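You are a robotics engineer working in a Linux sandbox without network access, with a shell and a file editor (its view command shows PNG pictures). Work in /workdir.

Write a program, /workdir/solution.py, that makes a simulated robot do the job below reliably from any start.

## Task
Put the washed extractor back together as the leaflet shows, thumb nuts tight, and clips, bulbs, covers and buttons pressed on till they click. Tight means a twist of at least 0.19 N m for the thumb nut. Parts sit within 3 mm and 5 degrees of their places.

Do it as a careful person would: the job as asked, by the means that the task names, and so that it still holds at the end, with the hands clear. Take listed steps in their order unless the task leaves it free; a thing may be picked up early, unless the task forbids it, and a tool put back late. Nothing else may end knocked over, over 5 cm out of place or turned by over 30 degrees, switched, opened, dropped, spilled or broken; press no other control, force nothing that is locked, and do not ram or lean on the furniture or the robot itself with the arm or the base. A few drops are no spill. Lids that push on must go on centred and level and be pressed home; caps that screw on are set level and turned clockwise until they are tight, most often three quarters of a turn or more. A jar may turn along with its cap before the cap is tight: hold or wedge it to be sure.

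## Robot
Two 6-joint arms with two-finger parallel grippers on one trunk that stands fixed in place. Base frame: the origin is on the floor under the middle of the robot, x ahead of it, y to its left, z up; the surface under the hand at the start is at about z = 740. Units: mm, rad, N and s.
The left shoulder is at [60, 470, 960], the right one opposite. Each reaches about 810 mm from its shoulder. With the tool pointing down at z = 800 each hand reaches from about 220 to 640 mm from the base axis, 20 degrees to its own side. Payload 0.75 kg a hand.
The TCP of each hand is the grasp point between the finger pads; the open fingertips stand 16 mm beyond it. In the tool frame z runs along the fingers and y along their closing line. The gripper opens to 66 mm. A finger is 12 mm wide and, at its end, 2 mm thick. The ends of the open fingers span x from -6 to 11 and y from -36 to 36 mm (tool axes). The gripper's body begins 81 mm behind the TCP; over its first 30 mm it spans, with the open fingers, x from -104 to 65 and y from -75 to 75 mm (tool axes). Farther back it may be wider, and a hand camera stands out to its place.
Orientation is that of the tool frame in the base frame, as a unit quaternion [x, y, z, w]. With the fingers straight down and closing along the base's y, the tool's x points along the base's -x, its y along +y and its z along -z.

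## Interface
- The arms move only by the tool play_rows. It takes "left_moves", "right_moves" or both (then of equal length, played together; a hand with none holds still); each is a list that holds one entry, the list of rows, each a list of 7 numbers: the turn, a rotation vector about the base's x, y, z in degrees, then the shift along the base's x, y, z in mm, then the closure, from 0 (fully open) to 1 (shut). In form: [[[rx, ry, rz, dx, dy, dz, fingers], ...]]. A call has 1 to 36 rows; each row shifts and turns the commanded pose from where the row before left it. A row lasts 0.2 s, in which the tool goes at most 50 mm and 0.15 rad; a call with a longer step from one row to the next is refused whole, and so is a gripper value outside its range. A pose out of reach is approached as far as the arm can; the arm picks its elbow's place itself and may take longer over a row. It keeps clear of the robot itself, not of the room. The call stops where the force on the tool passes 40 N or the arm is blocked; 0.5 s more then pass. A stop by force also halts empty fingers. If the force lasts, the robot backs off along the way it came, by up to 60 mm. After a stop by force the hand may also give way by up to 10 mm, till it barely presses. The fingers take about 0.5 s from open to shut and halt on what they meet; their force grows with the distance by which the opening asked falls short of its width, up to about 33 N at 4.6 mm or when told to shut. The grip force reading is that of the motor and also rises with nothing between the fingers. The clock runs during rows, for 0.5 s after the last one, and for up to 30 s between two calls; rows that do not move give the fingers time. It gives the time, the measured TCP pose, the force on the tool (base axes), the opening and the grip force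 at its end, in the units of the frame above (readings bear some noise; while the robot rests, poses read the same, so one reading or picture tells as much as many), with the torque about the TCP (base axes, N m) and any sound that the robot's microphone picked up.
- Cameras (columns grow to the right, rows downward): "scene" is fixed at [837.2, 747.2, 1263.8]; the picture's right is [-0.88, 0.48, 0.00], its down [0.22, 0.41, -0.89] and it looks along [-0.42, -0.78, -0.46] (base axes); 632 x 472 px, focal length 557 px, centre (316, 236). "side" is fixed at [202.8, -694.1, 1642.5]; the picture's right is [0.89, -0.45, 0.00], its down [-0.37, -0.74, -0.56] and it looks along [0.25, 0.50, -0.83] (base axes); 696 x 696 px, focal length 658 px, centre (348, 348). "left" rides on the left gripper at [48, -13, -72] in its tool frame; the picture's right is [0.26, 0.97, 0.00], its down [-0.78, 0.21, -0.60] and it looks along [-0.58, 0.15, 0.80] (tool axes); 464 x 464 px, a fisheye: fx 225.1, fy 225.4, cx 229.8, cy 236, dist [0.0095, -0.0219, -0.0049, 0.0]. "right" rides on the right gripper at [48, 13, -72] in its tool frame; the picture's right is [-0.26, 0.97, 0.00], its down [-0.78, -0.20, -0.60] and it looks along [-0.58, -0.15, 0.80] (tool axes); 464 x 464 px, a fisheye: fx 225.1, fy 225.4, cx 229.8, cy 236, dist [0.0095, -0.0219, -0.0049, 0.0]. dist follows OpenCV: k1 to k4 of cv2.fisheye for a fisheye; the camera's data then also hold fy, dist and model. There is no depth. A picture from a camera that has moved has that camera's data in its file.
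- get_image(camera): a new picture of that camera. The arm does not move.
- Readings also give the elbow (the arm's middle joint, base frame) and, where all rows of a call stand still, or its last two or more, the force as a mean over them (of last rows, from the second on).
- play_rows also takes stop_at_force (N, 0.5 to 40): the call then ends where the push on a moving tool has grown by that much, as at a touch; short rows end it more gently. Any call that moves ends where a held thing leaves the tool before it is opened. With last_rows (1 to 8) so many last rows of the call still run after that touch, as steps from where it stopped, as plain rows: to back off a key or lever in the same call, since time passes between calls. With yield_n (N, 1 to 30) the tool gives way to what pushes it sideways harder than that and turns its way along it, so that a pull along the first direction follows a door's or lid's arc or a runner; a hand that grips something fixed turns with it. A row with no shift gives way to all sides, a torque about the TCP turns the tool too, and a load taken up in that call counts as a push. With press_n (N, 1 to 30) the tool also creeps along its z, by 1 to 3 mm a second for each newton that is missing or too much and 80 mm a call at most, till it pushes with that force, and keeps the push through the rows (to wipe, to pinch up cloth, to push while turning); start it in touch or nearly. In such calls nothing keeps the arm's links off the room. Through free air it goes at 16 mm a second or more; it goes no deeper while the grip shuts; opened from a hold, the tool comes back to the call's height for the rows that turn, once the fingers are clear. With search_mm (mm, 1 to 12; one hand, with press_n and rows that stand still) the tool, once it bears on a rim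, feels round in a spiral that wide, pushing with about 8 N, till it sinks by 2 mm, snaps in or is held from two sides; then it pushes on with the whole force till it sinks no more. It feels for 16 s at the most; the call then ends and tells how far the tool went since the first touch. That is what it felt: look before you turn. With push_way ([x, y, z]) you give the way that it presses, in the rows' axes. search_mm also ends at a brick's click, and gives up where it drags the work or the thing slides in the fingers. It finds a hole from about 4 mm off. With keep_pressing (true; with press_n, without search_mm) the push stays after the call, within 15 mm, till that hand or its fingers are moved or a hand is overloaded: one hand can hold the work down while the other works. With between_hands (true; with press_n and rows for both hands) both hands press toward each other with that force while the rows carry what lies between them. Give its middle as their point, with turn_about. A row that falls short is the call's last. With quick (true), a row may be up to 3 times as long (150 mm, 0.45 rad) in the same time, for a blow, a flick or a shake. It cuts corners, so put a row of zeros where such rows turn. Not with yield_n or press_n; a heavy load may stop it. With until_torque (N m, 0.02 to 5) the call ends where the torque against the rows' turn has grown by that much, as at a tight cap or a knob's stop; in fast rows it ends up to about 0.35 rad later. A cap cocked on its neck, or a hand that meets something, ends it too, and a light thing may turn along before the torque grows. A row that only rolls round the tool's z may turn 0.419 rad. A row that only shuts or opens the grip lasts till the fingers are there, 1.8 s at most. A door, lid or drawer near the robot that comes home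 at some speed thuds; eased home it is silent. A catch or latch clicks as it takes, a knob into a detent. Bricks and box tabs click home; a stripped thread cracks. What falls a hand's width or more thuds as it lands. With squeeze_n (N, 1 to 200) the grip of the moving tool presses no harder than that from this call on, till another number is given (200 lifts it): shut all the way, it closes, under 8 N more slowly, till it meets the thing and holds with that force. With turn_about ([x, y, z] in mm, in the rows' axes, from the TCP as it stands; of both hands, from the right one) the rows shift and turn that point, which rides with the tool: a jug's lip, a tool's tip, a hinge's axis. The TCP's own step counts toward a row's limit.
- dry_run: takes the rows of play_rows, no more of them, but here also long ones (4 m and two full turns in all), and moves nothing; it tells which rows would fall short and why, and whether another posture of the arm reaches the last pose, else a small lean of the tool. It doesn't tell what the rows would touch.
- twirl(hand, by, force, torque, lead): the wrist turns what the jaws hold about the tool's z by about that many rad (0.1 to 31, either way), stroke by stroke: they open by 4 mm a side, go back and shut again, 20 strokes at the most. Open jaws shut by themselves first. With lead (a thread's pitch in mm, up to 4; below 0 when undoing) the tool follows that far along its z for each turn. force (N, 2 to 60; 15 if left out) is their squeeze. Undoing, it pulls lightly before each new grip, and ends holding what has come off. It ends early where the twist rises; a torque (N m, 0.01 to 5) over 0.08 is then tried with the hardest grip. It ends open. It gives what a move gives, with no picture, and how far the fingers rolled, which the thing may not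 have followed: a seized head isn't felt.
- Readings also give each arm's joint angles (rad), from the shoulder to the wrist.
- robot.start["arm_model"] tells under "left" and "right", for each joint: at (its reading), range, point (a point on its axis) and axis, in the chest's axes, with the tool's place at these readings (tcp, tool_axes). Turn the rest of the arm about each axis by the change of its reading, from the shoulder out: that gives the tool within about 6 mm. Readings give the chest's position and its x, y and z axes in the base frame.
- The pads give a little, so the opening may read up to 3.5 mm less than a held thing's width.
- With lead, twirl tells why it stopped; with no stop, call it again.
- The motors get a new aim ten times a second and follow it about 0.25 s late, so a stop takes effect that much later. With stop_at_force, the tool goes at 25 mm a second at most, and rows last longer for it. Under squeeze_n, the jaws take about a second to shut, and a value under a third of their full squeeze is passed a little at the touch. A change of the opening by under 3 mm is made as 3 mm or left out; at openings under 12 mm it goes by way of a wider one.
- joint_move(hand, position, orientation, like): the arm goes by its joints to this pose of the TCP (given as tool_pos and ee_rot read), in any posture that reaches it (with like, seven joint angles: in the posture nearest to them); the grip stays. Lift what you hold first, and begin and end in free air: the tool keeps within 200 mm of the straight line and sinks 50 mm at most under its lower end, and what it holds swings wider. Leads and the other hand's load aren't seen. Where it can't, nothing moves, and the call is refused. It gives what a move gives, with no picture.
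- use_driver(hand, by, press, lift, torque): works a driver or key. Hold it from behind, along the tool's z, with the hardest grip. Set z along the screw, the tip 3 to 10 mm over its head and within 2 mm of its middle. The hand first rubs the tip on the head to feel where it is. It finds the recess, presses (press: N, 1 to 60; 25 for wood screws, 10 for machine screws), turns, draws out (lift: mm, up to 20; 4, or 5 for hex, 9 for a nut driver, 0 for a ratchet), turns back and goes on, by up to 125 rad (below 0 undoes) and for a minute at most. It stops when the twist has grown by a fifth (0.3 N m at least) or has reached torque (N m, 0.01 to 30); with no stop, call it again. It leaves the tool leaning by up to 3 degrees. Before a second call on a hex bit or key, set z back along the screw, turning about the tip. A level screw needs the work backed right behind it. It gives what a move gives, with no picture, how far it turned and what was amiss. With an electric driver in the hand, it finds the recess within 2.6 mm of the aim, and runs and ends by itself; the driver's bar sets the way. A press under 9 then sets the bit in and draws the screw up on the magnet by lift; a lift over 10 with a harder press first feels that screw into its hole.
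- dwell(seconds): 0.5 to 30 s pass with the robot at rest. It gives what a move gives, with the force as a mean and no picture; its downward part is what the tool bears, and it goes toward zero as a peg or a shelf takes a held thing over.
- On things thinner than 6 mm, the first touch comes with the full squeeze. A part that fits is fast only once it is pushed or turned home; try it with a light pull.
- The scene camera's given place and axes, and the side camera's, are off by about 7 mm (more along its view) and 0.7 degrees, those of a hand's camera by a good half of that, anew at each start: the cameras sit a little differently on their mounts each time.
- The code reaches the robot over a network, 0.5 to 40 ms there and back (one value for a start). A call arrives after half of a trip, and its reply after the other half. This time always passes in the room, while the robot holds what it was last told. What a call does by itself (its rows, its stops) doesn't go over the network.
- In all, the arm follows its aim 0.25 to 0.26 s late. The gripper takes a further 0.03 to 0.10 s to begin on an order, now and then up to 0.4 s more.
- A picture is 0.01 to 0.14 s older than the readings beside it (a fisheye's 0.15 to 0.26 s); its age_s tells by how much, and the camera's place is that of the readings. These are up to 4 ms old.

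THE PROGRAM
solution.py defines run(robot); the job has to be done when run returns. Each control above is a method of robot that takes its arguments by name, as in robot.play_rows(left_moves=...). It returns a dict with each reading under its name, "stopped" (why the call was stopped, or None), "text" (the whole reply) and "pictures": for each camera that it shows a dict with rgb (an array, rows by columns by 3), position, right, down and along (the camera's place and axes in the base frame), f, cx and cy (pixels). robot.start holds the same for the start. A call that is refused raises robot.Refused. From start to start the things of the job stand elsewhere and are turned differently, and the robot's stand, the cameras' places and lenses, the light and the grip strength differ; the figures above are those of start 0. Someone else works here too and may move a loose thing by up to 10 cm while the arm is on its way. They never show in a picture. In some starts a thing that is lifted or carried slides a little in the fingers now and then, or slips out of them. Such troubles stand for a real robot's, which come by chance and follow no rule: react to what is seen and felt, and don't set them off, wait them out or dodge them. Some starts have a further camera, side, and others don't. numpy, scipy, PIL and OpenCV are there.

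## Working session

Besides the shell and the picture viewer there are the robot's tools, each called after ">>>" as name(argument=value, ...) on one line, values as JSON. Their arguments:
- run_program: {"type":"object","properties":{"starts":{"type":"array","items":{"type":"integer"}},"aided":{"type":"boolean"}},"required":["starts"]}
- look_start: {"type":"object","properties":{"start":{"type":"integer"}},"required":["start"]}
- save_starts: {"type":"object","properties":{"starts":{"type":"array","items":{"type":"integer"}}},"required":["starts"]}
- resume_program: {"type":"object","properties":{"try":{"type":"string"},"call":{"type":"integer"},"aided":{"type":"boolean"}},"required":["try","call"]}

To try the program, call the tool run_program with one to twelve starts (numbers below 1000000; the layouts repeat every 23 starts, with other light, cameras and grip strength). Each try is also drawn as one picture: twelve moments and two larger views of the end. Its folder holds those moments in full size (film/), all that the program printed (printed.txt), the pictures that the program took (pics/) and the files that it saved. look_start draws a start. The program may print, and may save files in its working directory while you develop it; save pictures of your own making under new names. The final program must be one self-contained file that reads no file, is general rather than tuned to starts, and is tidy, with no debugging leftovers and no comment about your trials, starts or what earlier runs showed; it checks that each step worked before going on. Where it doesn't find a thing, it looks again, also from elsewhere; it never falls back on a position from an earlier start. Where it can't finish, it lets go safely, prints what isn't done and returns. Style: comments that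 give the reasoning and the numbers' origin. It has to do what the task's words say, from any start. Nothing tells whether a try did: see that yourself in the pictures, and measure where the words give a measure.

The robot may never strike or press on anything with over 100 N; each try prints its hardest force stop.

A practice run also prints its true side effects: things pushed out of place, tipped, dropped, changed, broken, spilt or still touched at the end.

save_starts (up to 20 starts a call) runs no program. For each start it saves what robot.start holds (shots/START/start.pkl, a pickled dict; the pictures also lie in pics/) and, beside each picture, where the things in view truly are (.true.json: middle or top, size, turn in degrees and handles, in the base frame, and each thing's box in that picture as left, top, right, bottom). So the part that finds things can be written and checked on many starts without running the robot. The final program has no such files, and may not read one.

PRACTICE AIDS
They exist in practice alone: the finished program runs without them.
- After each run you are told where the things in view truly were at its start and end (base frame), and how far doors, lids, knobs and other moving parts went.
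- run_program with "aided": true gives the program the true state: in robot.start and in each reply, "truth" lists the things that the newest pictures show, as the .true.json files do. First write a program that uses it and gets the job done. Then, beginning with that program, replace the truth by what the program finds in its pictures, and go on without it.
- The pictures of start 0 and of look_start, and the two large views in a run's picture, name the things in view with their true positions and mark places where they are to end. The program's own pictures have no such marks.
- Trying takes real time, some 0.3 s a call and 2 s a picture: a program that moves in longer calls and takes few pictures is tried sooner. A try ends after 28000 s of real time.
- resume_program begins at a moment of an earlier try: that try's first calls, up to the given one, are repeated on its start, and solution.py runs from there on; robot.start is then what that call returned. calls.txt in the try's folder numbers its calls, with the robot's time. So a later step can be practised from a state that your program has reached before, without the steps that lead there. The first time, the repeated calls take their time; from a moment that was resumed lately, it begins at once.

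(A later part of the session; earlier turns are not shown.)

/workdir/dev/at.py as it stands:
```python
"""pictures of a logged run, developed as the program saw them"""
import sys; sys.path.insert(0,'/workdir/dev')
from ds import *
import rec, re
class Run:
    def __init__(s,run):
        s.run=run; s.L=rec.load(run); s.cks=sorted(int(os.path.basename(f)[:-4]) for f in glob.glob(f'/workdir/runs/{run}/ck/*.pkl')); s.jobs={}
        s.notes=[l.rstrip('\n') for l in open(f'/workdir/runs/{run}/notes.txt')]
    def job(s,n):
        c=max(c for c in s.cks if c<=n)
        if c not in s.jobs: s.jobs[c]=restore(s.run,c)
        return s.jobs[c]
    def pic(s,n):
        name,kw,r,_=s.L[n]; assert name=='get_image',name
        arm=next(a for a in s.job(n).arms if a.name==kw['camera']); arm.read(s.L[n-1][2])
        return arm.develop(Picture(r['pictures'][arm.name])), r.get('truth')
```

```bash
cd /workdir; cat src/77_fallen.py; cat src/90_job.py
```

```text
# ----------------------------------------------------------------------------------------------
# Parts that have fallen: they may lie on the body or in it, on their side, or lean on something
# ----------------------------------------------------------------------------------------------

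# Where a part looks as `resemblance` asks, and what of it hides that.
PATCHES = {GREASE: ([Box(35.5, 50.5, 3, 5)], GREASE.solids[1:]), GUARD: (GUARD.solids[:1] + GUARD.solids[2:], GUARD.solids[1:2]), BULB: (BULB.toned, BULB.plain)}
# What looks like the guard's bars or a grease filter's mesh.
RIPPLED = {GUARD: (GUARD, GREASE, CHARCOAL, IMPELLER), GREASE: (GUARD, GREASE, IMPELLER)}


def resemblance(picture, kind):
    """For each pixel, from -1 to 1: whether it looks like the part. A grey part is told by its
    mesh or its bars, which a closing and an opening wipe out, while they leave plain edges alone."""
    colour = (np.exp(picture.logs) - 15).clip(1) / picture.cast
    dark = (2.5 * (2.1 - colour.mean(2) / picture.black)).clip(-1, 1)
    if kind in RIPPLED:
        size, least = (7, 0.09) if kind is GREASE else (13, 0.17)
        light = np.log(picture.raw.mean(2, dtype=np.float32) + 15)
        disc, wider = (cv2.getStructuringElement(cv2.MORPH_ELLIPSE, (n, n)) for n in (size, size + 4))
        ripple = cv2.morphologyEx(light, cv2.MORPH_CLOSE, disc) - cv2.morphologyEx(light, cv2.MORPH_OPEN, disc)
        ripple = cv2.morphologyEx(cv2.blur(ripple, (3, 3)), cv2.MORPH_OPEN, wider)
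        return np.minimum(3 * np.log(ripple / least + 1e-6), 1 if kind is GUARD else -dark).clip(-1, 1)
    if kind is CHARCOAL:
        return cv2.morphologyEx(dark, cv2.MORPH_CLOSE, np.ones((5, 5)))  # its mesh has light threads
    shares = 300 * colour / colour.sum(2, keepdims=True)
    off = np.linalg.norm(shares - kind.colour, axis=2) / (7 + 0.2 * norm(kind.colour - 100))
    return np.minimum(dark, 4 - off).clip(-1) if kind.tone is DARK else (2 * (1.7 - off)).clip(-1, 1)


def lookalikes(scene, kind):
    """The known things that could be taken for the part."""
    marks = [Cylinder(14, -1, 1, *place) for colour, place in DISCS.items() if BUTTONS[colour].tone is kind.tone]
    marks += [Cylinder(18, 0, 9, *place) for place in SOCKETS if kind.tone is DARK or kind is GUARD]
    stands = [(STAND, pose(p=spot)) for spot in scene.ground.stands if kind.tone is DARK]
    parts = [(other.solids, T) for other, T in scene.parts() if other.tone is kind.tone or other in RIPPLED.get(kind, ())]
    return [(marks, scene.body), *stands, *parts]


class Relief:
    """How high all that is known reaches, over each spot of the table."""
    STEP, CORNER, CEILING = 2.0, np.array([180, -800]), TABLE + 300

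    def __init__(self, scene):
        grid, obstacles = level_grid(self.CORNER, (900, 800), self.CEILING, self.STEP), scene.obstacles()
        P = grid.reshape(-1, 3)
        top = np.full(len(P), TABLE)
        for T in scene.ground.trays:
            top[TRAY.beside(apply(inverse(T), P)) < 0] += TRAY_FLOOR
        for (solids, hollows, back), low, high in zip(obstacles.things, obstacles.low, obstacles.high):
            near = np.flatnonzero(((P > low - 1) & (P < high + 1))[:, :2].all(1))
            own = apply(back, P[near])
            fall = np.min([np.where(np.less(*ends), ends[0], np.inf) for ends in (passage(s, own, 0 * own - back[:3, 2]) for s in solids)], 0)
            for hollow in hollows:
                fall = np.where(hollow.beside(own) < 0, np.maximum(fall, own[:, 2] - hollow.low), fall)
            top[near] = np.maximum(top[near], self.CEILING - fall)
        self.top = top.reshape(grid.shape[:2])

    def at(self, P):
        column, row = np.moveaxis(np.round((P[..., :2] - self.CORNER) / self.STEP).astype(int), -1, 0)
        return self.top[row.clip(0, self.top.shape[0] - 1), column.clip(0, self.top.shape[1] - 1)]

    def met_by(self, eye, rays):
        """Where rays from the eye come down."""
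        P = eye + rays * (TABLE - eye[2]) / rays[:, 2:]
        for z in np.arange(TABLE + 1, TABLE + 110, 1.5):
            higher = eye + rays * (z - eye[2]) / rays[:, 2:]
            under = self.at(higher) > z
            P[under] = higher[under]
        return P


class Traces:
    """Every other pixel of a picture: where its ray comes down, and how it votes on whether it
    shows the part. What can't be told from the part has no vote."""

    def __init__(self, picture, kind, scene, relief):
        uv = np.stack(np.meshgrid(*(np.arange(0, n, 2) for n in picture.raw.shape[1::-1])), -1)
        self.eye, rays = picture.pose[:3, 3], picture.ray(uv) @ picture.pose[:3, :3].T
        counts = (picture.free[::2, ::2] > 0) & (rays[..., 2] < -0.45)
        self.ends = self.eye + 200 * rays
        self.ends[counts] = P = relief.met_by(self.eye, rays[counts])
        on_table = (P[:, 0] > scene.ground.front - 25) & (relief.at(P) < TABLE + 100) & picture.unhidden(P + 3 * rays[counts], [(LEAFLET, scene.leaflet)])
        doubtful = np.zeros(counts.shape, np.uint8)
        doubtful[counts] = ~picture.unhidden(P + 30 * rays[counts], lookalikes(scene, kind))
        counts[counts] = on_table
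        self.votes = counts * resemblance(picture, kind)[::2, ::2]
        self.votes[(cv2.dilate(doubtful, np.ones((5, 5))) > 0) & (self.votes > 0)] = 0
        # The area that each pixel stands for, square to its ray.
        self.areas = (2 / picture.focal[0] * np.linalg.norm(self.ends - self.eye, axis=2)) ** 2

    def blots(self, kind):
        """The middles of the patches that may be the part, the likeliest first."""
        size = 3 if kind.radius < 25 else 5
        patches = cv2.morphologyEx((self.votes > 0.3).astype(np.uint8), cv2.MORPH_OPEN, np.ones((size, size)))
        count, labels = cv2.connectedComponents(patches)
        shares = np.bincount(labels.ravel(), self.areas.ravel(), count) / (2.2 * kind.radius ** 2)
        likely = sorted((i for i in range(1, count) if 0.2 < shares[i] < 6), key=lambda i: abs(np.log(shares[i])))
        return [np.median(self.ends[labels == i], 0) for i in likely]

    def near(self, place, span):
        """Some hundred rays that pass a place: their ends, the eye, and their votes by the area they stand for."""
        rays = self.ends - self.eye
        passing = np.linalg.norm(np.cross(place - self.eye, rays), axis=2) < span * np.linalg.norm(rays, axis=2)
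        every = int(np.sqrt(passing.sum() / 700)) + 1
        chosen = (passing & (self.votes != 0))[::every, ::every]
        ends, votes = self.ends[::every, ::every][chosen], self.votes[::every, ::every][chosen]
        return ends, 0 * ends + self.eye, votes * every ** 2 * self.areas[passing].mean() if passing.any() else votes


def match_outline(kind, traces, relief, place, base):
    """The resting pose near a place, leaning from a base turn, that covers most of the votes for
    the part and fewest of those against it, and its worth. Found by breeding from the best of a
    crowd; each of the crowd is a shift and a turn, with the height counted from where it would rest."""
    random, span = np.random.default_rng(0), kind.radius
    ends, eyes, votes = (np.concatenate(x) for x in zip(*(some.near(place, 1.5 * span + 12) for some in traces)))
    patch, blank = PATCHES.get(kind, (kind.solids, []))
    points = (np.vstack([footprint(kind), kind.rims[kind.rims[:, 2] > 0, :3][::4]]) * [0.94, 0.94, 1] - kind.height / 2 * UP) @ base.T

    def poses(crowd):
        R = (Rotation.from_rotvec(crowd[:, 3:] * [1, 1, 0]) * Rotation.from_rotvec(crowd[:, 3:] * UP)).as_matrix()
        middle, P = place * [1, 1, 0] + crowd[:, :3], points @ R.transpose(0, 2, 1)
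        middle[:, 2] += (relief.at(P + middle[:, None]) - P[..., 2]).max(1)
        return R @ base, middle

    def scores(crowd):
        R, middle = poses(crowd)
        P, E = (((X - middle[:, None]) @ R + kind.height / 2 * UP).reshape(-1, 3) for X in (ends, eyes))
        covered = (hidden(patch, P, E) & ~hidden(blank, P, E)).reshape(len(crowd), -1)
        toppling = middle[:, 2] - poses(crowd * [1, 1, 1, 0, 0, 1])[1][:, 2]  # level, it would lie so much lower
        unlikely = 0.01 * toppling.clip(0) + 0.06 * np.hypot(*crowd[:, 3:5].T) + 0.003 * crowd[:, 2] ** 2
        return covered @ votes / (2.2 * span ** 2 * len(traces)) - unlikely

    spread = np.array([0.35 * span + 4, 0.35 * span + 4, 2, 0.3, 0.3, 0.6])
    crowd = random.normal(0, spread, (700, 6)) * [1, 1, 1, 1, 1, 4]
    worth = scores(crowd)
    for share in np.geomspace(0.6, 0.03, 22):
        kept = np.argsort(-worth)[:int(12 + 50 * share)]
        young = crowd[random.choice(kept, 120)] + share * random.normal(0, spread, (120, 6))
        young = young[np.hypot(*young[:, 3:5].T) < 48 * DEG]
        crowd, worth = np.vstack([crowd[kept], young]), np.r_[worth[kept], scores(young)]
    best = crowd[[worth.argmax()]]
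    level = best * [1, 1, 0, 0, 0, 1]
    if span * np.hypot(*best[0, 3:5]) < 3 and abs(poses(level)[1] - poses(best)[1]).max() < 4:  # too little to tell
        best = level
    (R,), (middle,) = poses(best)
    return pose(R, middle - kind.height / 2 * R[:, 2]), worth.max()


def fallen_part(kind, pictures, traces, scene, relief, place):
    """The part near a place, by its outline in all the pictures and its edges in the last two; or None."""
    for T in (scene.body @ seat.at(seat.rest) for seats in STEPS for seat in seats if seat.kind is kind):  # in a well, the outline tells little
        fits = (fit_resting(picture, kind, T, scene.things(), leeway=3) for picture in pictures[-2:])
        if norm(T[:2, 3] - place[:2]) < kind.radius and all(seen.merit > 0.7 and coincide(seen.pose, T) for seen in fits):
            return Sighting(kind, T, 1.0)
    bases = [np.eye(3)] + [rot_y(np.pi / 2)] * (kind in (BULB, NUT))
    T, worth = max((match_outline(kind, traces, relief, place, base) for base in bases), key=lambda found: found[1])
    turns = range(0, 180, 9) if kind is GUARD else (-5, 0, 5)
    seen = max((fit_either_way(picture, kind, T, scene.things(), 4.5, turns) for picture in pictures[-2:]), key=lambda s: s.merit)
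    note(None, pictures[-1], "fallen", (kind, seen.pose), worth=worth, merit=seen.merit, at=seen.middle, lean=np.degrees(np.arccos(np.clip(seen.pose[2, 2], -1, 1))))
    return seen if worth > 0.25 and seen.merit > 0.45 else None


# ----------------------------------------------------------------------------------------------
# The job
# ----------------------------------------------------------------------------------------------

CRUISE = TABLE + BODY_HEIGHT + 62  # over the lamp covers, with room for the arm's sag
WORK_WIDTH = 560  # to either side; the trays end about there, and a wall stands 160 mm farther out
NO_LOAD = np.zeros((0, 3))


def route(arm, goal, points, obstacles):
    """Up, across over everything and down again; nearer to the shoulder if the leaflet is in the way."""
    def lifted(T, back=0):
        T = shifted(T, -back * toward(arm.kin.bearing(T[:3, 3])))
        return arm.within_reach(raised(T, max(0, CRUISE - apply(T, points)[:, 2].min())), 2)

    def upright(T):
        return lifted(pose(tool_axes(heading_of(T), 0), arm.kin.shoulder + arm.kin.wrist(T) - arm.kin.hand * UP))

    best, start = None, arm.pose
    for straighten, back in itertools.product((False, True), (0, 50, 110, 180)):
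        ends = [lifted(start, back), lifted(goal, back)]
        stops = [lifted(start), ends[0], *map(upright, ends[:2 * straighten]), ends[1], lifted(goal)]
        across = [lifted(T) for A, B in zip(stops, stops[1:]) if norm(gap(A, B)) > 0.01 for T in arm.kin.swing(A, B)]
        flaws = sum((arm.kin.solve(T)[4] < 10 * DEG) + (obstacles.room(apply(T, points), 12) < 0) for T in across)
        if best is None or flaws < best[0]:
            best = flaws, arm.kin.straight(start, stops[0], 35) + across + arm.kin.straight(stops[-1], goal, 35)
        if not flaws:
            break
    return best[1]


class Job:
    def __init__(self, robot):
        self.robot, self.scene = robot, None
        self.arms = [Arm(robot, name) for name in ("left", "right")]
        self.to_do = [list(seats) for seats in STEPS]
        self.home = None  # where the body stood at first
        self.search_from = None  # where to begin looking for a part that has gone missing

    # ---- moving about

    def go(self, arm, goal, load=NO_LOAD, skip=None):
        points = np.vstack([hand_cloud(max(round(arm.width), 30))[0], load])
        for _ in range(3):
            arrived = arm.follow(route(arm, arm.within_reach(goal, 0), points, self.scene.obstacles(skip)))
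            if "robot's body" in arm.reply["text"]:  # the arm keeps clear of the trunk by itself, and won't rise so near it
                arm.line(shifted(arm.pose, (30, 0, 10)))
            elif arrived or (skip and arm.dropped):
                return

    def stand_clear(self, arms):
        for arm in arms:
            if not arm.parked:
                self.go(arm, arm.parking)

    def travel(self, arm, goal, load=NO_LOAD, skip=None):
        """Only one arm is over the work at a time."""
        self.stand_clear(other for other in self.arms if other is not arm)
        self.go(arm, goal, load, skip)

    # ---- looking

    def look_round(self):
        body = locate_body(self.arms, self.robot)
        if body is None:
            raise GiveUp("the extractor isn't to be seen")
        pictures, body = survey(self.arms, body)
        leaflet = find_leaflet(pictures, body)
        things = [(BODY, body), (LEAFLET, leaflet)]
        parts = pool([s for picture in pictures for s in look_at_all(picture, COUNTS, things)], COUNTS)
        self.scene = Scene(body, leaflet, Ground(pictures, things + [(p.kind.solids, p.pose) for p in parts]), parts)
        self.home = self.search_from = body[:3, 3]

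    def see_body(self, picture, things):
        """The body's pose in a picture, or None. It may have been pushed along, so the scene follows."""
        scene = self.scene
        fit = fit_body(picture, scene.body, [3] * 3 + [0.4 * DEG] * 3, (7, 4, 3, 2, 2), things)
        for guesses in (lambda: [scene.body], lambda: [pose(T[:3, :3], [*T[:2, 3], scene.body[2, 3]]) for T in body_guesses(picture)]):
            if fit.support < 0.55:
                wide = search_body(picture, guesses(), things)
                fit = wide if wide.support > max(0.55, fit.support + 0.15) and wide.count > 0.5 * fit.count else fit
        off = gap(scene.body, fit.pose) * [1, 1, 0, 0, 0, 1]
        note(None, None, "body", sup=fit.support, n=fit.count, off=gap(scene.body, fit.pose))
        if fit.support < 0.5 or fit.count < 20:
            return None
        scene.body = scene.body @ small(off * (1 if norm(off) > 6 else 0.5))  # a few mm may be this arm's own error
        return fit.pose

    def look_down(self, spot, arm=None):
        """A picture from over a spot, by the nearer arm unless one is named."""
        spot = spot.clip((280, -WORK_WIDTH, 0), (np.inf, WORK_WIDTH, np.inf))
        arm = arm or self.nearer_arm(spot)
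        arm.preset(FULL_OPENING)
        bearing = arm.kin.bearing(spot)
        tilt = np.interp(norm((spot - arm.kin.shoulder)[:2]), (500, 700), (0, 25)) * DEG
        views = [arm.within_reach(pose(tool_axes(bearing, tilt), spot - back * toward(bearing))) for back in range(0, 160, 15)]
        obstacles, hand = self.scene.obstacles(), hand_cloud(FULL_OPENING)[0]
        self.travel(arm, next((T for T in views if obstacles.room(apply(T, hand), 12) >= 0), views[0]))
        return arm.look()

    def nearer_arm(self, spot):
        return min(self.arms, key=lambda arm: norm(spot - arm.kin.shoulder))

    def find_body(self, first):
        """After a slide: look at the body from well over it, with one arm and if need be the other."""
        for arm, height in itertools.product(sorted(self.arms, key=lambda arm: arm is not first), (100, 170)):
            picture = self.look_down(self.scene.body[:3, 3] + [-30, 0, height], arm)
            if any(self.see_body(picture, self.scene.covers()) is not None for _ in range(2)):
                note(arm, picture, "found", None, self.scene.body)
                return
        raise GiveUp("the extractor isn't to be seen")

    def lose(self, part, place, how):
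        self.scene.loose.remove(part)
        self.search_from = place
        raise Setback(f"the {part.kind.name} {how}")

    def search(self):
        """Look for missing parts from spot to spot, first where one was lost."""
        scene, examined = self.scene, []
        centre, self.search_from = self.home if self.search_from is None else self.search_from, None
        spots = sorted(level_grid((330, -WORK_WIDTH), (640, WORK_WIDTH + 1), TABLE + 160, 140).reshape(-1, 3), key=lambda p: norm((p - centre)[:2]))
        for spot in [np.array([*centre[:2], TABLE + 160])] + spots:
            if not scene.missing():
                return
            picture = self.look_down(spot)
            found = pool(look_at_all(picture, scene.missing(), scene.things()), scene.missing(), scene.loose)
            note(None, picture, "search", found and (found[0].kind, found[0].pose), found=[(s.kind.name, s.pose[:3, 3].round().tolist(), round(float(s.merit), 2)) for s in found])
            scene.loose += [s for s in found if s.merit > 0.8]
            for kind in scene.missing():
                if kind is not COVER:  # its colour is that of the body, the table and the leaflet
                    self.examine(kind, picture, examined)
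            scene.loose += pool(found, scene.missing(), scene.loose)

    def examine(self, kind, picture, examined):
        """Look from both sides at the blots of a picture that may be a fallen part of this kind;
        twice at most at each, and at a dozen in all."""
        scene, relief = self.scene, Relief(self.scene)
        first = Traces(picture, kind, scene, relief)
        for place in first.blots(kind)[:3]:
            earlier = [norm(place - p) < 25 for k, p in examined if k is kind]
            if kind in scene.missing() and sum(earlier) < 2 and len(earlier) < 12 and abs(place[1]) < WORK_WIDTH + 80:
                examined.append((kind, place))
                arm = self.nearer_arm(place)
                out = toward(arm.kin.bearing(place))
                over = np.array([*place[:2], max(place[2] + 75, TABLE + 125)]) + 15 * out
                pictures = [self.look_down(over + side * np.cross(UP, out), arm) for side in (45, -45)]
                part = fallen_part(kind, pictures, [first] + [Traces(p, kind, scene, relief) for p in pictures], scene, relief, place)
                scene.loose += [part] if part else []

    # ---- working

    def advance(self, seats):
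        """One move toward filling these seats."""
        scene, kind = self.scene, seats[0].kind
        if self.search_from is not None or kind in scene.missing():
            self.search()
        for part, seat in itertools.product(scene.loose, seats):
            home = scene.body @ seat.at(seat.rest)
            if part.kind is kind and coincide(home, aligned(kind, part.pose, home)):  # it has fallen into place, or come loose there
                if seat.rest > seat.depth:
                    self.make_fast(self.take_again(part, seat))
                return self.tick_off(part, seat)
        chosen = choose(scene, self.arms, seats)
        if cost_of(chosen and chosen[1]) > 150 and self.pull_nearer():
            return
        if cost_of(chosen and chosen[1]) > 200:
            chosen = make_room(scene, self.arms, seats, cost_of(chosen and chosen[1])) or chosen
        if not chosen:
            if kind not in scene.missing() and self.push_back():  # the pulled body may be what hems the part in
                return
            raise GiveUp(f"no {kind.name} is in sight and in reach")
        self.carry_out(*chosen)

    def carry_out(self, part, move):
        note(move.arm, None, "MOVE", (part.kind, None), at=part.pose[:3, 3], tilts=np.array([tilt_of(move.pick.tool), tilt_of(move.place.tool)]), cost=move.cost, to="seat" if move.seat else move.goal[:3, 3])
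        carry = Carry(self, part, move)
        carry.pick()
        if not move.seat:
            return carry.set_down(move.place.tool, move.goal, move.place.opening)
        if not carry.insert():
            carry.set_down(carry.taken_at, part.pose, move.pick.opening)
            raise Setback(f"the {part.kind.name} doesn't go in")
        self.make_fast(carry)
        self.tick_off(part, move.seat)

    def tick_off(self, part, seat):
        self.scene.loose.remove(part)
        self.scene.fitted.append(seat.filled())
        next(seats for seats in self.to_do if seat in seats).remove(seat)

    def reopen(self, kind, place):
        """Put a part that has come loose in its seat back on the list."""
        scene = self.scene
        step, seat = next((k, seat) for k, seats in enumerate(STEPS) for seat in seats if seat.kind is kind and norm(seat.place - place) < 1)
        scene.fitted.remove(next(part for part in scene.fitted if part.kind is kind and coincide(part.pose, seat.filled().pose)))
        scene.loose.append(Sighting(kind, scene.body @ seat.at(seat.rest), 1.0))
        self.to_do[step].append(seat)

    def make_fast(self, carry):
        """Press home or tighten a part that is in its seat. One that doesn't get fast is taken
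        again, and put in anew unless it merely has to be pressed from a better side."""
        part, seat, clicks = carry.part, carry.seat, carry.kind in CLICKING
        for attempt in range(6):
            twins = [twin for seats in self.to_do if seat in seats for twin in seats if twin is not seat]
            if attempt == 3 and clicks and twins and self.take_out(part, seat, twins[0]):  # parts that look alike needn't fit alike
                part.misfit = seat
                raise Setback(f"the {part.kind.name} doesn't click in this seat")
            if attempt:
                carry = self.take_again(part, seat)
                if attempt > clicks:
                    carry.arm.failed.append(carry.move.pick.tool)
                    if not carry.insert():
                        carry.lower(seat.rest)
            if clicks:
                carry.press_home()
            carry.let_go(carry.move.place.opening)
            height = carry.inspect(seat.rest)
            part.pose = self.scene.body @ seat.at(seat.rest)
            # What pops under a cover is its bulb, which is pressed again with the cover off.
            if part.kind is COVER and carry.popped_another:
                self.reopen(BULB, seat.place)
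                self.take_out(part, seat, seat)
                raise Setback("a bulb has come loose")
            sits = carry.clicked if clicks else height is not None and height < seat.rest + 9
            if sits and (part.kind is not NUT or self.screw_down(part, seat)):
                return
        raise GiveUp(f"the {part.kind.name} doesn't get fast")

    def take_again(self, part, seat):
        move = grip_in_place(self.scene, self.arms, part.kind, seat)
        if not move:
            raise GiveUp(f"the {part.kind.name} can't be taken again")
        note(move.arm, None, "AGAIN", tilt=tilt_of(move.pick.tool))
        carry = Carry(self, part, move)
        carry.arm.sounds = ""
        carry.take_in_place(seat.rest)
        return carry

    def take_out(self, part, seat, next_seat):
        """Put a part from its seat on the table, in reach of the next; tells whether it could be."""
        aside = Planner(self.scene, self.arms, part, next_seat).relayed([(BODY, self.scene.body)])
        if aside:
            note(aside.arm, None, "OUT", to=aside.goal[:3, 3], tilts=np.array([tilt_of(aside.pick.tool), tilt_of(aside.place.tool)]))
            carry = Carry(self, part, Move(aside.arm, aside.pick, aside.pick, part.pose, seat))
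            carry.take_in_place(seat.rest)
            carry.draw_out()
            carry.set_down(aside.place.tool, aside.goal, aside.place.opening)
        return bool(aside)

    def screw_down(self, nut, seat):
        """Tighten a nut; tells whether it has taken the thread."""
        z = seat.rest
        for _ in range(3):
            sweep = best_sweep(self.scene, self.arms, nut, seat)
            if not sweep:
                break
            note(sweep.arm, None, "SWEEP", tilt=sweep.tilt, by=sweep.high - sweep.low, cost=sweep.cost)
            screwing = Screwing(self, nut, sweep, seat, z)
            if screwing.tighten():
                return True
            if screwing.turned > 3 and screwing.z > seat.rest - 1.5:
                return False
            z = screwing.z
        raise GiveUp("a thumb nut doesn't get tight")

    def slide_body(self, shift):
        """Put aside what stands in the body's way and slide it along; tells whether that could be done."""
        scene = self.scene
        if not grip_in_place(scene, self.arms, GUARD, GUARD_SEAT, shift):
            return False
        for part in in_lane(scene.loose, scene.body, shift):
            aside = put_aside(scene, self.arms, part, [(BODY, T) for T in lane(scene.body, 1.15 * shift)])
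            if not aside:
                return False
            self.carry_out(part, aside)
        note(None, None, "SLIDE", shift=shift)
        guard = next(part for part in scene.fitted if part.kind is GUARD)
        Pulling(self, guard, grip_in_place(scene, self.arms, GUARD, GUARD_SEAT, shift)).slide(shift)
        note(None, None, "slid", off=scene.body[:3, 3] - self.home, yaw=yaw_of(scene.body) / DEG)
        return True

    def pull_nearer(self):
        """Once a nut holds the guard, the body can be pulled by its knob; tells whether it was."""
        if sum(part.kind is NUT for part in self.scene.fitted) < 2:
            return False
        shift = way_to_pull(self.scene, self.arms, self.to_do)
        return shift is not None and self.slide_body(shift)

    def push_back(self):
        """Slide the body to where it stood; tells whether it was slid. It may end 50 mm from
        there, and half of that is left as a margin."""
        way = (self.home - self.scene.body[:3, 3]) * [1, 1, 0]
        return norm(way) > 25 and self.slide_body(way * (1 - 6 / norm(way)))

    def tidy_up(self):
        for _ in range(5):
            try:
                if not self.push_back():
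                    break
            except Setback as reason:
                print("trying again:", reason)
        if norm(self.home - self.scene.body[:3, 3]) > 45:
            raise GiveUp("the extractor isn't back in its place")

    def fill(self, seats):
        for _ in range(8 + 4 * len(seats)):
            try:
                self.advance(next(filter(None, self.to_do)))  # an earlier step may have come undone
            except Setback as reason:
                print("trying again:", reason)
                note(None, None, "SETBACK", why=reason)
            if not seats:
                return
        raise GiveUp(f"too many setbacks with the {seats[0].kind.name}")

    def empty_hands(self):
        """Put down on the spot what a hand still holds. The stop is set over the joints' friction."""
        for arm in self.arms:
            if arm.closure == 1 and arm.width > 3:
                arm.play([[0, 0, 0, 0, 0, -7, 1]] * 36, stop_at_force=18)
                arm.relax()
                arm.open(arm.width + 12)
                arm.line(raised(arm.pose, 35))


def run(robot):
    job = Job(robot)
    try:
        job.look_round()
        for seats in job.to_do:
            job.fill(seats)
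        job.tidy_up()
        print("the extractor is together")
    except (GiveUp, robot.Refused) as reason:
        left = [seat.kind.name for seats in job.to_do for seat in seats] or ["sliding the extractor back"]
        print(f"stopped: {reason}; not done:", ", ".join(left))
        job.empty_hands()
    if job.scene:
        job.stand_clear(job.arms)
```

```bash
cd /workdir; grep -n "merit" src/*.py | cut -c1-220; grep -n "class Sighting" -A32 src/*.py | cut -c1-200; grep -n "def aligned" -A16 src/*.py | cut -c1-200; grep -n "def is_lying" -A5 src/*.py; python3 /tmp/d2.py
```

```text
src/20_picture.py:229:        merit = peak * np.maximum(rise[:, 1:-1], 0) * np.exp(-(at[1:-1] / reach) ** 2)
src/20_picture.py:230:        best, row = merit.argmax(1) + 1, np.arange(len(uv))
src/20_picture.py:235:        return sharp * offset, b * (merit.max(1) > 0), sharp * np.hstack([shift, np.cross(edges[:, :3], shift)])
src/35_parts.py:111:    def __init__(self, kind, T, merit):
src/35_parts.py:112:        self.kind, self.pose, self.merit = kind, T, merit
src/35_parts.py:209:    then, so only the merit of a whole fit tells."""
src/35_parts.py:211:    return max((fit_resting(picture, kind, T, *how, leeway=3) for T in ways), key=lambda seen: seen.merit)
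src/35_parts.py:263:    """The parts of these kinds that the picture shows within a span of a place, each with a merit."""
src/35_parts.py:280:        sighting.merit *= 0.65 if sighting.kind is BULB and not is_lying(sighting.pose) else 1
src/35_parts.py:281:    return [s for s in out if s.merit > 0.25]
src/65_scene.py:89:    """Sightings in the middle of a picture, their merits lowered where they are far or seen aslant."""
src/65_scene.py:94:        sighting.merit *= min(1, 300 / norm(d)) * min(1, 1.2 * d[2] / norm(d))
src/65_scene.py:108:        same = sorted((s.merit for s in sightings if s.kind is sighting.kind and norm(s.middle - sighting.middle) < 7), reverse=True)
src/65_scene.py:109:        return sighting.merit + 0.15 * sum(same[:3]) + 0.15 * (sighting.kind.radius > 40)
src/65_scene.py:112:    for sighting in sorted((s for s in sightings if s.merit > 0.4), key=worth, reverse=True):
src/77_fallen.py:153:        if norm(T[:2, 3] - place[:2]) < kind.radius and all(seen.merit > 0.7 and coincide(seen.pose, T) for seen in fits):
src/77_fallen.py:158:    seen = max((fit_either_way(picture, kind, T, scene.things(), 4.5, turns) for picture in pictures[-2:]), key=lambda s: s.merit)
src/77_fallen.py:159:    note(None, pictures[-1], "fallen", (kind, seen.pose), worth=worth, merit=seen.merit, at=seen.middle, lean=np.degrees(np.arccos(np.clip(seen.pose[2, 2], -1, 1))))
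src/77_fallen.py:160:    return seen if worth > 0.25 and seen.merit > 0.45 else None
src/80_carry.py:30:        if seen.merit < 0.6:
src/80_carry.py:32:            near = [s for s in detect(picture, [self.kind], part.middle, 160, things) if s.merit > 0.45 and not any(overlap(s, p) for p in others)]
src/80_carry.py:33:            seen = max([seen, *near], key=lambda s: s.merit)
src/80_carry.py:35:        note(self.arm, picture, "find", (self.kind, seen.pose), merit=seen.merit, moved=gap(before, now))
src/80_carry.py:36:        if seen.merit < 0.35:
src/90_job.py:128:            note(None, picture, "search", found and (found[0].kind, found[0].pose), found=[(s.kind.name, s.pose[:3, 3].round().tolist(), round(float(s.merit), 2)) for s in found])
src/90_job.py:129:            scene.loose += [s for s in found if s.merit > 0.8]
src/35_parts.py:110:class Sighting:
src/35_parts.py-111-    def __init__(self, kind, T, merit):
src/35_parts.py-112-        self.kind, self.pose, self.merit = kind, T, merit
src/35_parts.py-113-        self.misfit = None  # a seat in which it wouldn't click
src/35_parts.py-114-        self.upended = False  # whether it is a nut that stands on its head
src/35_parts.py-115-
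src/35_parts.py-116-    @property
src/35_parts.py-117-    def middle(self):
src/35_parts.py-118-        return apply(self.pose, (0, 0, self.kind.height / 2))
src/35_parts.py-119-
src/35_parts.py-120-
src/35_parts.py-121-def is_lying(T):
src/35_parts.py-122-    return bool(abs(T[2, 2]) < 0.5)
src/35_parts.py-123-
src/35_parts.py-124-
src/35_parts.py-125-def lying(kind, middle, yaw, floor):
src/35_parts.py-126-    """A round part on its side, its top toward yaw; its x points down."""
src/35_parts.py-127-    R = rot_z(yaw) @ rot_y(np.pi / 2)
src/35_parts.py-128-    return pose(R, np.array([*middle[:2], floor + kind.radius]) - R[:, 2] * kind.height / 2)
src/35_parts.py-129-
src/35_parts.py-130-
src/35_parts.py-131-def floor_under(picture, middle, radius):
src/35_parts.py-132-    """The trays are teal; the table is grey."""
src/35_parts.py-133-    ring = circle(middle[0], middle[1], TABLE, radius + 4)[:, :3]
src/35_parts.py-134-    colour = picture.sample(picture.raw, picture.pixels(ring[picture.sees(ring)])) / picture.cast
src/35_parts.py-135-    return TABLE + TRAY_FLOOR * (len(colour) > 0 and np.mean(colour[:, 1] > 1.11 * colour[:, 0]) > 0.4)
src/35_parts.py-136-
src/35_parts.py-137-
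src/35_parts.py-138-class PlanView:
src/35_parts.py-139-    """A picture laid on a level plane a little over the table, in logs of its colours."""
src/35_parts.py-140-    STEP = 2.5
src/35_parts.py-141-
src/35_parts.py-142-    def __init__(self, picture, height, around, span, things):
src/35_parts.py:103:def aligned(kind, T, like):
src/35_parts.py-104-    """Of the poses in which the part looks as at T, the one turned most nearly like another."""
src/35_parts.py-105-    D = T[:3, :3].T @ like[:3, :3]
src/35_parts.py-106-    spin = np.arctan2(D[1, 0] - D[0, 1], D[0, 0] + D[1, 1])
src/35_parts.py-107-    return T @ pose(rot_z(spin - wrap(spin, kind.period) if kind.period else spin))
src/35_parts.py-108-
src/35_parts.py-109-
src/35_parts.py-110-class Sighting:
src/35_parts.py-111-    def __init__(self, kind, T, merit):
src/35_parts.py-112-        self.kind, self.pose, self.merit = kind, T, merit
src/35_parts.py-113-        self.misfit = None  # a seat in which it wouldn't click
src/35_parts.py-114-        self.upended = False  # whether it is a nut that stands on its head
src/35_parts.py-115-
src/35_parts.py-116-    @property
src/35_parts.py-117-    def middle(self):
src/35_parts.py-118-        return apply(self.pose, (0, 0, self.kind.height / 2))
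src/35_parts.py-119-
src/35_parts.py:121:def is_lying(T):
src/35_parts.py-122-    return bool(abs(T[2, 2]) < 0.5)
src/35_parts.py-123-
src/35_parts.py-124-
src/35_parts.py-125-def lying(kind, middle, yaw, floor):
src/35_parts.py-126-    """A round part on its side, its top toward yaw; its x points down."""
772 0.75 0.40 | 0.75 0.40 | 0.75 0.42 | 0.72 0.33 | 0.68 0.29 [58, -105]
775 0.67 0.29 | 0.74 0.30 | 0.73 0.29 | 0.67 0.25 | 0.31 0.22 [58, -107]
793 0.49 0.60 | 0.40 0.60 | 0.33 0.59 | 0.29 0.56 | 0.23 0.54 [87, -88]
796 0.60 0.55 | 0.62 0.57 | 0.54 0.58 | 0.47 0.61 | 0.37 0.56 [87, -93]
799 0.77 0.41 | 0.95 0.54 | 0.95 0.52 | 0.86 0.55 | 0.79 0.36 [86, -93]
802 0.85 0.53 | 0.82 0.46 | 0.53 0.43 | 0.31 0.35 | 0.17 0.20 [88, -79]
805 0.50 0.61 | 0.49 0.61 | 0.47 0.60 | 0.35 0.60 | 0.24 0.56 [86, -93]
808 0.79 0.41 | 0.94 0.44 | 0.97 0.49 | 0.87 0.43 | 0.75 0.26 [86, -92]
812 0.74 0.46 | 0.54 0.41 | 0.35 0.35 | 0.23 0.35 | 0.11 0.29 [88, -79]
```

```bash
cd /workdir; sed -n 110,330p src/80_carry.py; sed -n 225,330p src/35_parts.py
```

```text
    # ---- carrying

    def bring(self, tool):
        self.job.travel(self.arm, tool, apply(self.hold, self.kind.rims[::3, :3]), self.part)
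        self.check_hold()

    def look(self, at_body=True):
        """The part's pose in the fingers and the body's, from one picture; gives the angle by
        which the part has pivoted since the last look."""
        picture, before = self.arm.look(), self.hold
        fit = fit_held(picture, self.kind, picture.tool @ before, apply(picture.tool, PAD), self.body, self.pushed)
        self.hold = inverse(picture.tool) @ fit.pose
        turn = to_rotvec(self.hold[:3, :3] @ before[:3, :3].T)
        note(self.arm, picture, "sight", (self.kind, fit.pose), held=fit.support, slid=np.r_[apply(self.hold @ inverse(before), PAD) - PAD, turn], w=self.arm.width)
        if at_body:
            self.see_body(picture, fit.pose)
        return abs(turn[1])

    def see_body(self, picture, T):
        """Take the body's pose from a picture in which the part is at T."""
        seen = self.job.see_body(picture, [(self.kind.solids, T)] + self.scene.covers(self.part))
        self.body = self.body if seen is None else seen

    def allows(self, tool):
        """Whether the hand can get to a pose that differs from the planned one."""
        points = hand_cloud(round(self.move.pick.width))[0]
        return self.arm.kin.spare(tool) >= 0 and self.scene.obstacles(self.part).room(apply(tool, points), -1) >= 0

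    def set_down(self, planned, goal, opening):
        """Leave the part at a resting place; level, if the hand can lean as that needs."""
        arm, middle = self.arm, (0, 0, self.kind.height / 2)
        self.bring(raised(planned, 30))
        self.look(at_body=False)
        tool = aligned(self.kind, goal, planned @ self.hold) @ inverse(self.hold)
        if not self.allows(tool):
            tool = shifted(planned, apply(goal, middle) - apply(planned @ self.hold, middle))
            floor, lowest = (apply(T, self.kind.rims[:, :3])[:, 2].min() for T in (goal, tool @ self.hold))
            tool = raised(tool, floor - lowest)
        arm.steer(raised(tool, 8), PAD)
        arm.settle(raised(tool, 8), PAD, 2.0, 1)
        for _ in range(2):  # a little too low, so that the part doesn't drop when the fingers open
            if arm.force[2] < 10:
                arm.steer(raised(tool, -2), PAD)
        note(arm, None, "rest", off=gap(tool, arm.pose), lean=np.degrees(gap(planned, tool)[3:]))
        self.check_hold()
        self.part.pose = shifted(goal, (apply(arm.pose @ self.hold, middle) - apply(goal, middle)) * [1, 1, 0])
        self.part.upended &= not is_lying(goal)
        self.let_go(opening)

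    # ---- fitting

    def tool_at(self, z):
        seat = shifted(self.body @ self.seat.at(z), self.bias)
        return aligned(self.kind, seat, self.move.place.tool @ self.hold) @ inverse(self.hold)

    def offset(self):
        """The foot's offset from the seat's axis and its height over the top face, by the readings."""
        return (inverse(self.body @ self.seat.at(0)) @ self.arm.pose @ self.hold)[:3, 3]

    def aim(self, z, within=None, tries=0):
        if self.arm.steer(self.tool_at(z), self.hold[:3, 3], rest=2):
            self.arm.settle(self.tool_at(z), self.hold[:3, 3], within, tries)
        self.check_hold()

    def lower(self, depth):
        """Go down step by step, steering, till the part is at a depth or stops; tells which."""
        z, stalls = self.offset()[2], 0
        while z > depth + 1.5 and stalls < 2:  # once, it may just be the shoulder that sticks
            before, aim = z, max(z - (10 if z < self.seat.mouth - 11 else 5), depth - 1.5)
            self.aim(aim)
            z = self.offset()[2]
            note(self.arm, None, "lower", at=self.offset())
            stalls += before - z < min(2.5, 0.5 * (before - aim))
        return z < depth + self.seat.slop

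    def caught(self):
        """Whether the part has caught on one side of its seat. The hand doesn't feel that, as the
        part pivots in the fingers. The next aim is then nearer to the other side."""
        wide = self.kind.radius > 25
        if not (wide or self.pushed) or self.look() < (2.5 if wide else 12) * DEG:
            return False
        away = (self.arm.pose @ self.hold)[:3, 2] * [1, 1, 0]
        self.bias = self.bias + 1.5 * wide * away / (norm(away) + 1e-9)
        return True

    def offer(self, insist):
        """From over the seat, put the part in; tells whether it went in. Unless told to insist,
        a part that stands on the very mouth isn't pushed."""
        arm, seat = self.arm, self.seat
        depth = seat.rest + self.move.place.lift
        self.aim(seat.mouth + 3, 0.8, 5)
        note(arm, None, "offered", at=self.offset(), bias=self.bias)
        self.lower(max(depth, seat.mouth - 5))
        if self.caught() or (self.offset()[2] > seat.mouth - 1.5 and not insist):
            return False
        if self.kind in (NUT, COVER) or not self.lower(depth):  # these two go in by so little that a catch doesn't show
            self.pushed |= self.offset()[2] > seat.mouth - 3
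            arm.feel(3)
            self.check_hold()
            note(arm, None, "searched", at=self.offset())
            if self.offset()[2] < seat.mouth - 3:
                self.lower(depth)
        if self.clicked:
            return True
        if self.caught():
            return False
        if not self.is_in(depth) and self.offset()[2] < seat.mouth - 3:  # it may merely have slid in the fingers
            self.look()
        return self.is_in(depth)

    def is_in(self, depth):
        off = self.offset()
        return self.seat.depth - 4 < off[2] < depth + self.seat.slop and norm(off[:2]) < 4.5

    def draw_out(self):
        """Lift the part for another try; tells whether it came. A nut that has taken the thread
        doesn't, and more than some 15 mm of pull would drag the body along."""
        arm, low = self.arm, self.offset()[2]
        if self.kind is NUT and low < self.seat.mouth - 3:
            arm.line(raised(arm.pose, 15), rest=3)
            if self.offset()[2] < low + 2:
                arm.line(raised(arm.pose, -10))
                return False
        arm.line(raised(arm.pose, self.seat.mouth + 30 - self.offset()[2]))
        return True

    def insert(self):
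        """Tells whether the part went into its seat."""
        arm, seat = self.arm, self.seat
        self.bring(self.tool_at(seat.mouth + 30))
        arm.sounds, deepest = "", seat.rest + self.move.place.lift
        for attempt in range(3 if self.kind is NUT else 5):  # a nut works loose in the fingers
            if attempt and not self.draw_out():
                return True
            self.look()
            if self.allows(self.tool_at(deepest)):
                self.aim(seat.mouth + 12, 2.0, 3)
                if self.kind is CHARCOAL:  # so near the well, too little of it can be told from the rim
                    self.see_body(arm.look(), arm.pose @ self.hold)
                else:
                    self.look()
            if not self.allows(self.tool_at(deepest)):
                break
            if self.offer(insist=attempt > 0):
                return True
        arm.failed.append(self.move.place.tool)
        return False

    @property
    def clicked(self):
        return self.arm.sounds.endswith("snap")

    @property
    def popped_another(self):
        return "pop" in self.arm.sounds.replace("snappop", "")

    def press_home(self):
        """Push fits take up to 30 N; the joints' friction eats a few. A part that bears on a rim
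        doesn't yield to force, so it is eased round before the hardest push."""
        for force in (20, 27, 33):
            if force > 30 and not self.clicked:
                self.arm.relax()
                self.arm.feel(3)
            if not self.clicked:
                self.arm.press(force)
                note(self.arm, None, "pressed", by=force, at=self.offset(), F=self.arm.force, w=self.arm.width)

    def inspect(self, z):
        """See the part in its seat, at about this height; gives the height seen, or None if the
        part doesn't sit there."""
        picture, kind, seat = self.arm.look(), self.kind, self.seat
        self.see_body(picture, self.body @ seat.at(z))
        guess, things = self.body @ seat.at(z), [(BODY, self.body)] + self.scene.covers(self.part)
        play = 2.5 if kind.period else 1
        fit = Fit(picture, guess, kind.edges(picture, things, kind not in PALE), (6, 4, 3, 2), guess, [play, play, 4, 0.01, 0.01, 0.02], doubt=0.3)
        # Turned by so much, the guard has its ears beside the studs.
        askew = kind is GUARD and abs(guard_spin(picture, guess, things)) > 6 * DEG
        height = (inverse(self.body) @ fit.pose)[2, 3]
        note(self.arm, picture, "inspect", (kind, fit.pose), self.body, at=gap(guess, fit.pose)[:3], want=float(z), sup=fit.support, n=fit.count, truth=guess)
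        return height if fit.support > 0.4 and not askew else None


class Screwing(Carry):
    """Turning a thumb nut down, stroke by stroke. Its thread has a pitch of 1 mm and six turns;
    it is tight some 15 degrees after it has come down. The fingers then slip on it at about
    0.35 N m, so a stroke too many does no harm."""
    FIRM = 0.27  # N m; the joints' friction alone reads up to 0.22

    def __init__(self, job, nut, sweep, seat, z):
        super().__init__(job, nut, Move(sweep.arm, Grip(0, None, 0), Grip(0, None, 0), None, seat))
        self.sweep, self.z, self.heading, self.turned = sweep, z, sweep.high, 0.0
        self.hold = inverse(raised(grasp(NUT, 0, sweep.tilt), 2))  # the fingertips stay clear of the guard's ears

    def tool(self, heading, lift=0.0):
        return pose(rot_z(heading * DEG), apply(self.body, (*self.seat.place, self.z + lift))) @ inverse(self.hold)

    def turn_to(self, heading, lift, push=0):
        path = [self.tool(h, lift) for h in np.linspace(self.heading, heading, int(abs(heading - self.heading) / 8) + 2)[1:]]
        self.arm.follow(path, forces=[-push * UP] * len(path) if push else None)
        self.heading = heading

    def twist(self):
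        """The torque on the hand about the nut's axis, N m."""
        arm = self.arm
        lever = (arm.pose[:3, 3] - apply(self.body, (*self.seat.place, 0))) / 1000
        return arm.reply[arm.name + "_wrist_torque"][2] + np.cross(lever, arm.force)[2]

    def stroke(self, high, low, lift):
        """Go back to one heading, so many mm over the nut, and turn it clockwise to another. Gives
        the twist that is left at the end, or None if the fingers didn't have the nut."""
        arm, twist = self.arm, None
        self.turn_to(high, lift)
        if not lift and norm(self.offset() - self.z * UP) > 12:  # a fingertip may have caught in the guard
            lift = 30
            arm.line(raised(arm.pose, lift))
        seen = self.inspect(self.z)
        if seen is not None:
            self.z = np.clip(0.7 * self.z + 0.3 * seen, self.seat.depth, self.seat.rest)
        if lift:
            arm.steer(self.tool(high, 14), PAD)
        arm.settle(self.tool(high), PAD, 0.8, 3)
    def edges(S):
        return GUARD.edges(picture, things, False)(S) + [(SPOKES[picture.unhidden(apply(S, SPOKES[:, :3]), [(GUARD.solids[1:2], S), *things])], None)]

    def fit(S):
        return Fit(picture, S, edges, (4, 3, 2, 2), S, [2, 2, 2, 2 * DEG, 2 * DEG, 3 * DEG], doubt=0.3)

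    spins = [T @ pose(rot_z(a * DEG)) for a in range(-30, 31, 2)]
    best = GUARD.locate(picture, edges, spins, spread_out(3, 1, *T[:3, :2].T), fit, lambda S: 0.1 * abs(gap(T, S)[5]))
    return gap(T, best.pose)[5]


def fit_held(picture, kind, guess, pad, body, pushed):
    """Fit a part between the pads. It can slide there and pivot about their closing line, but
    hardly move otherwise; it is taken to have stayed as it was unless the picture says it hasn't.
    A small part pivots only when it is pushed, and its outline tells only a wide angle."""
    things = [(BODY, body)]
    if kind is CHARCOAL:  # a dark well's rim and ledge look just like its outline
        picture = picture.without([apply(body, rectangle(*well, z, half, 57.15)[:, :3]) for well in WELLS for z, half in ((0, 42), (-7, 36))])
    edges, axes, wide = kind.edges(picture, things, kind not in PALE), picture.tool[:3, :3], kind.radius > 25

    def fit(T, slide=3.0, pivot=4.0 if wide else 1.0):
        return Fit(picture, T, edges, (4, 3, 2, 2), T, [slide, 0.7, slide, 0.7 * DEG, pivot * DEG, 1.2 * DEG], axes, doubt=0.3)

    def odds(T):
        return 5 * norm(gap(guess, T)[3:]) / kind.radius

    if kind is GUARD:
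        guess = guess @ pose(rot_z(guard_spin(picture, guess, things)))
    still = fit(guess, 1.0, 2.5 if wide else 1.0)
    if still.support > 0.88:
        return still
    angles = range(-48, 49, 4) if wide else [a for a in range(-48, 49, 6) if a == 0 or pushed and abs(a) > 15]
    pivots = [turned(guess, from_rotvec(axes[:, 1] * a * DEG), pad) for a in angles]
    moved = kind.locate(picture, edges, pivots, spread_out(10.5, 1.5, axes[:, 0], axes[:, 2]), fit, odds)
    return moved if moved.support > still.support + 0.07 + odds(moved.pose) else still


def detect(picture, kinds, around, span, things):
    """The parts of these kinds that the picture shows within a span of a place, each with a merit."""
    out, plans = [], {}
    for kind in kinds:
        height = 5 if kind.solids[0].high < 10 else 18 if kind.solids[0].high >= 28 else 10
        if height not in plans:
            plans[height] = PlanView(picture, height, around, span, things)
        mixes = [kind.tone] + [LIGHT] * (kind is GUARD)  # on the grey table it differs in lightness alone
        for middle, yaw in (blob for mix in mixes for blob in plans[height].blobs(kind, mix)):
            floor = floor_under(picture, middle, kind.radius)
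            upright = pose(rot_z(yaw), [*middle[:2], floor])
            if kind is BULB:  # the blob is its glass alone
                guesses = [(lying(kind, middle, 0, floor), 6, range(0, 360, 20)), (upright, 9, (0,))]
            else:  # the cup is so tall and the guard so open that their blobs tell little
                unsure = {CUP: (12, range(0, 180, 12)), GUARD: (6, range(0, 180, 9))}
                guesses = [(upright, *unsure.get(kind, (0, (0,))))]
            out += [fit_resting(picture, kind, T, things, off, turns) for T, off, turns in guesses if kind.likeness(picture, T, things) > 0.05]
    for sighting in out:  # on its side, seen from its end, a bulb looks much as if it stood
        sighting.merit *= 0.65 if sighting.kind is BULB and not is_lying(sighting.pose) else 1
    return [s for s in out if s.merit > 0.25]
```

```bash
cd /workdir; head -5 runs/032_start210/calls.txt; grep -n -i "stop\|force" runs/032_start210/calls.txt | head; grep -n -i "stop\|force" runs/032_start218/calls.txt | head; cut -d' ' -f4- runs/032_start210/calls.txt | sort | uniq -c | sort -rn | head; sed -n 330,420p src/80_carry.py; grep -n "upended\|misfit" dev/fake.py dev/harness.py dev/at.py
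```

```text
1 3.6 s play_rows
2 7.3 s play_rows
3 8.7 s play_rows
4 9.8 s dwell
5 9.8 s get_image
   1044 play_rows
    232 get_image
    232 dwell
        arm.settle(self.tool(high), PAD, 0.8, 3)
        arm.settle(self.tool(high), PAD, 2.0, 4)
        before = self.offset() - self.z * UP
        if norm(before[:2]) < 3.5 and abs(before[2]) < 4:
            arm.shut()
            if seen is None and arm.width < NUT.radius:
                self.let_go(Sweep.OPENING)
                self.job.lose(self.part, apply(arm.pose, PAD), "has come off its stud")
            if self.holds_nut:
                loose = self.turned < 0.3  # the hand strays by up to 5 mm, enough to lift a loose nut off its stud
                self.z = max(self.seat.depth, self.z - (high - low) / 360)
                self.turn_to(low, -1, push=4 * loose)
                twist = self.twist() if self.holds_nut else None
                if loose:
                    note(arm, None, "pushed", after=self.offset() - self.z * UP, F=arm.force)
                    arm.relax()
            note(arm, None, "stroke", by=high - low, z=float(self.z), before=before, after=self.offset(), twist=twist, F=arm.force, w=arm.width)
            arm.open(Sweep.OPENING, 2)
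        note(arm, None, "free" if twist is not None else "MISS", twist=self.twist(), before=before)
        return twist

    @property
    def holds_nut(self):
        return abs(self.arm.width - 2 * NUT.radius) < 4

    def tighten(self):
        """Tells whether the nut ended down and tight. Strokes are short near the end, where the
        hand would otherwise roll off the nut."""
        sweep, turns = self.sweep, self.z - self.seat.depth
        self.arm.preset(Sweep.OPENING)
        self.job.travel(self.arm, self.tool(sweep.high, 30))
        middle, lift, firm, misses = (sweep.high + sweep.low) / 2, 30, 0, 0.0
        while firm < 3 and self.turned < turns + 1.5 and misses < 4:
            half = min(sweep.high - middle, max(22.5, 180 * (turns - 0.4 - self.turned)))
            twist = self.stroke(middle + half, middle - half, lift)
            lift, misses = (30, misses + 1) if twist is None else (0, max(0, misses - 0.5))
            if twist is not None:
                self.turned += half / 180
                firm += self.turned > turns - 0.4 and twist > self.FIRM
        self.let_go(Sweep.OPENING)
        note(self.arm, None, "TIGHT", turned=float(self.turned), firm=firm, misses=misses, z=float(self.z))
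        if misses < 4 and self.z < self.seat.depth + 1.5:
            return True
        self.arm.failed.append(self.tool(middle))
        return False


class Pulling(Carry):
    """Sliding the body over the table by the knob of its guard."""

    def slide(self, shift):
        """The arm is too soft to follow a line under load, so the force that it takes is fed
        forward, and corrected by how far each step gets."""
        arm, way, force = self.arm, shift / norm(shift), 12.0
        self.take_in_place(self.seat.depth)
        start, width = arm.pose, arm.width
        for _ in range(int(norm(shift) / 2) + 10):
            gone = (arm.pose[:3, 3] - start[:3, 3]) @ way
            if gone > norm(shift) - 3 or arm.width < width - 2 or arm.pose[2, 3] > start[2, 3] + 5:
                break  # there, or the fingers are coming off the knob
            ahead = shifted(start, (gone + 20) * way)
            target = shifted(ahead, 0.7 * (arm.pose[:3, 3] - ahead[:3, 3]) * [1, 1, 0])
            arm.drive([arm.kin.solve(target)], 0, [force * way])
            step = (arm.pose[:3, 3] - start[:3, 3]) @ way - gone
            note(arm, None, "pull", force=force, step=step, off=arm.pose[:3, 3] - start[:3, 3], turn=np.degrees(gap(start, arm.pose)[3:]), F=arm.force, w=arm.width)
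            force = np.clip(force + 0.4 * (5 - step), 0, 30)
        arm.relax()
        self.scene.body = shifted(self.body, gone * way)
        if gone < norm(shift) - 10:
            arm.failed.append(start)
        self.let_go(self.move.pick.opening)
        self.job.find_body(arm)

dev/fake.py:24:Sighting.misfit=None; Sighting.upended=False
dev/harness.py:35:Sighting.upended=False; main.note=note; main.print=lambda *a:None
```

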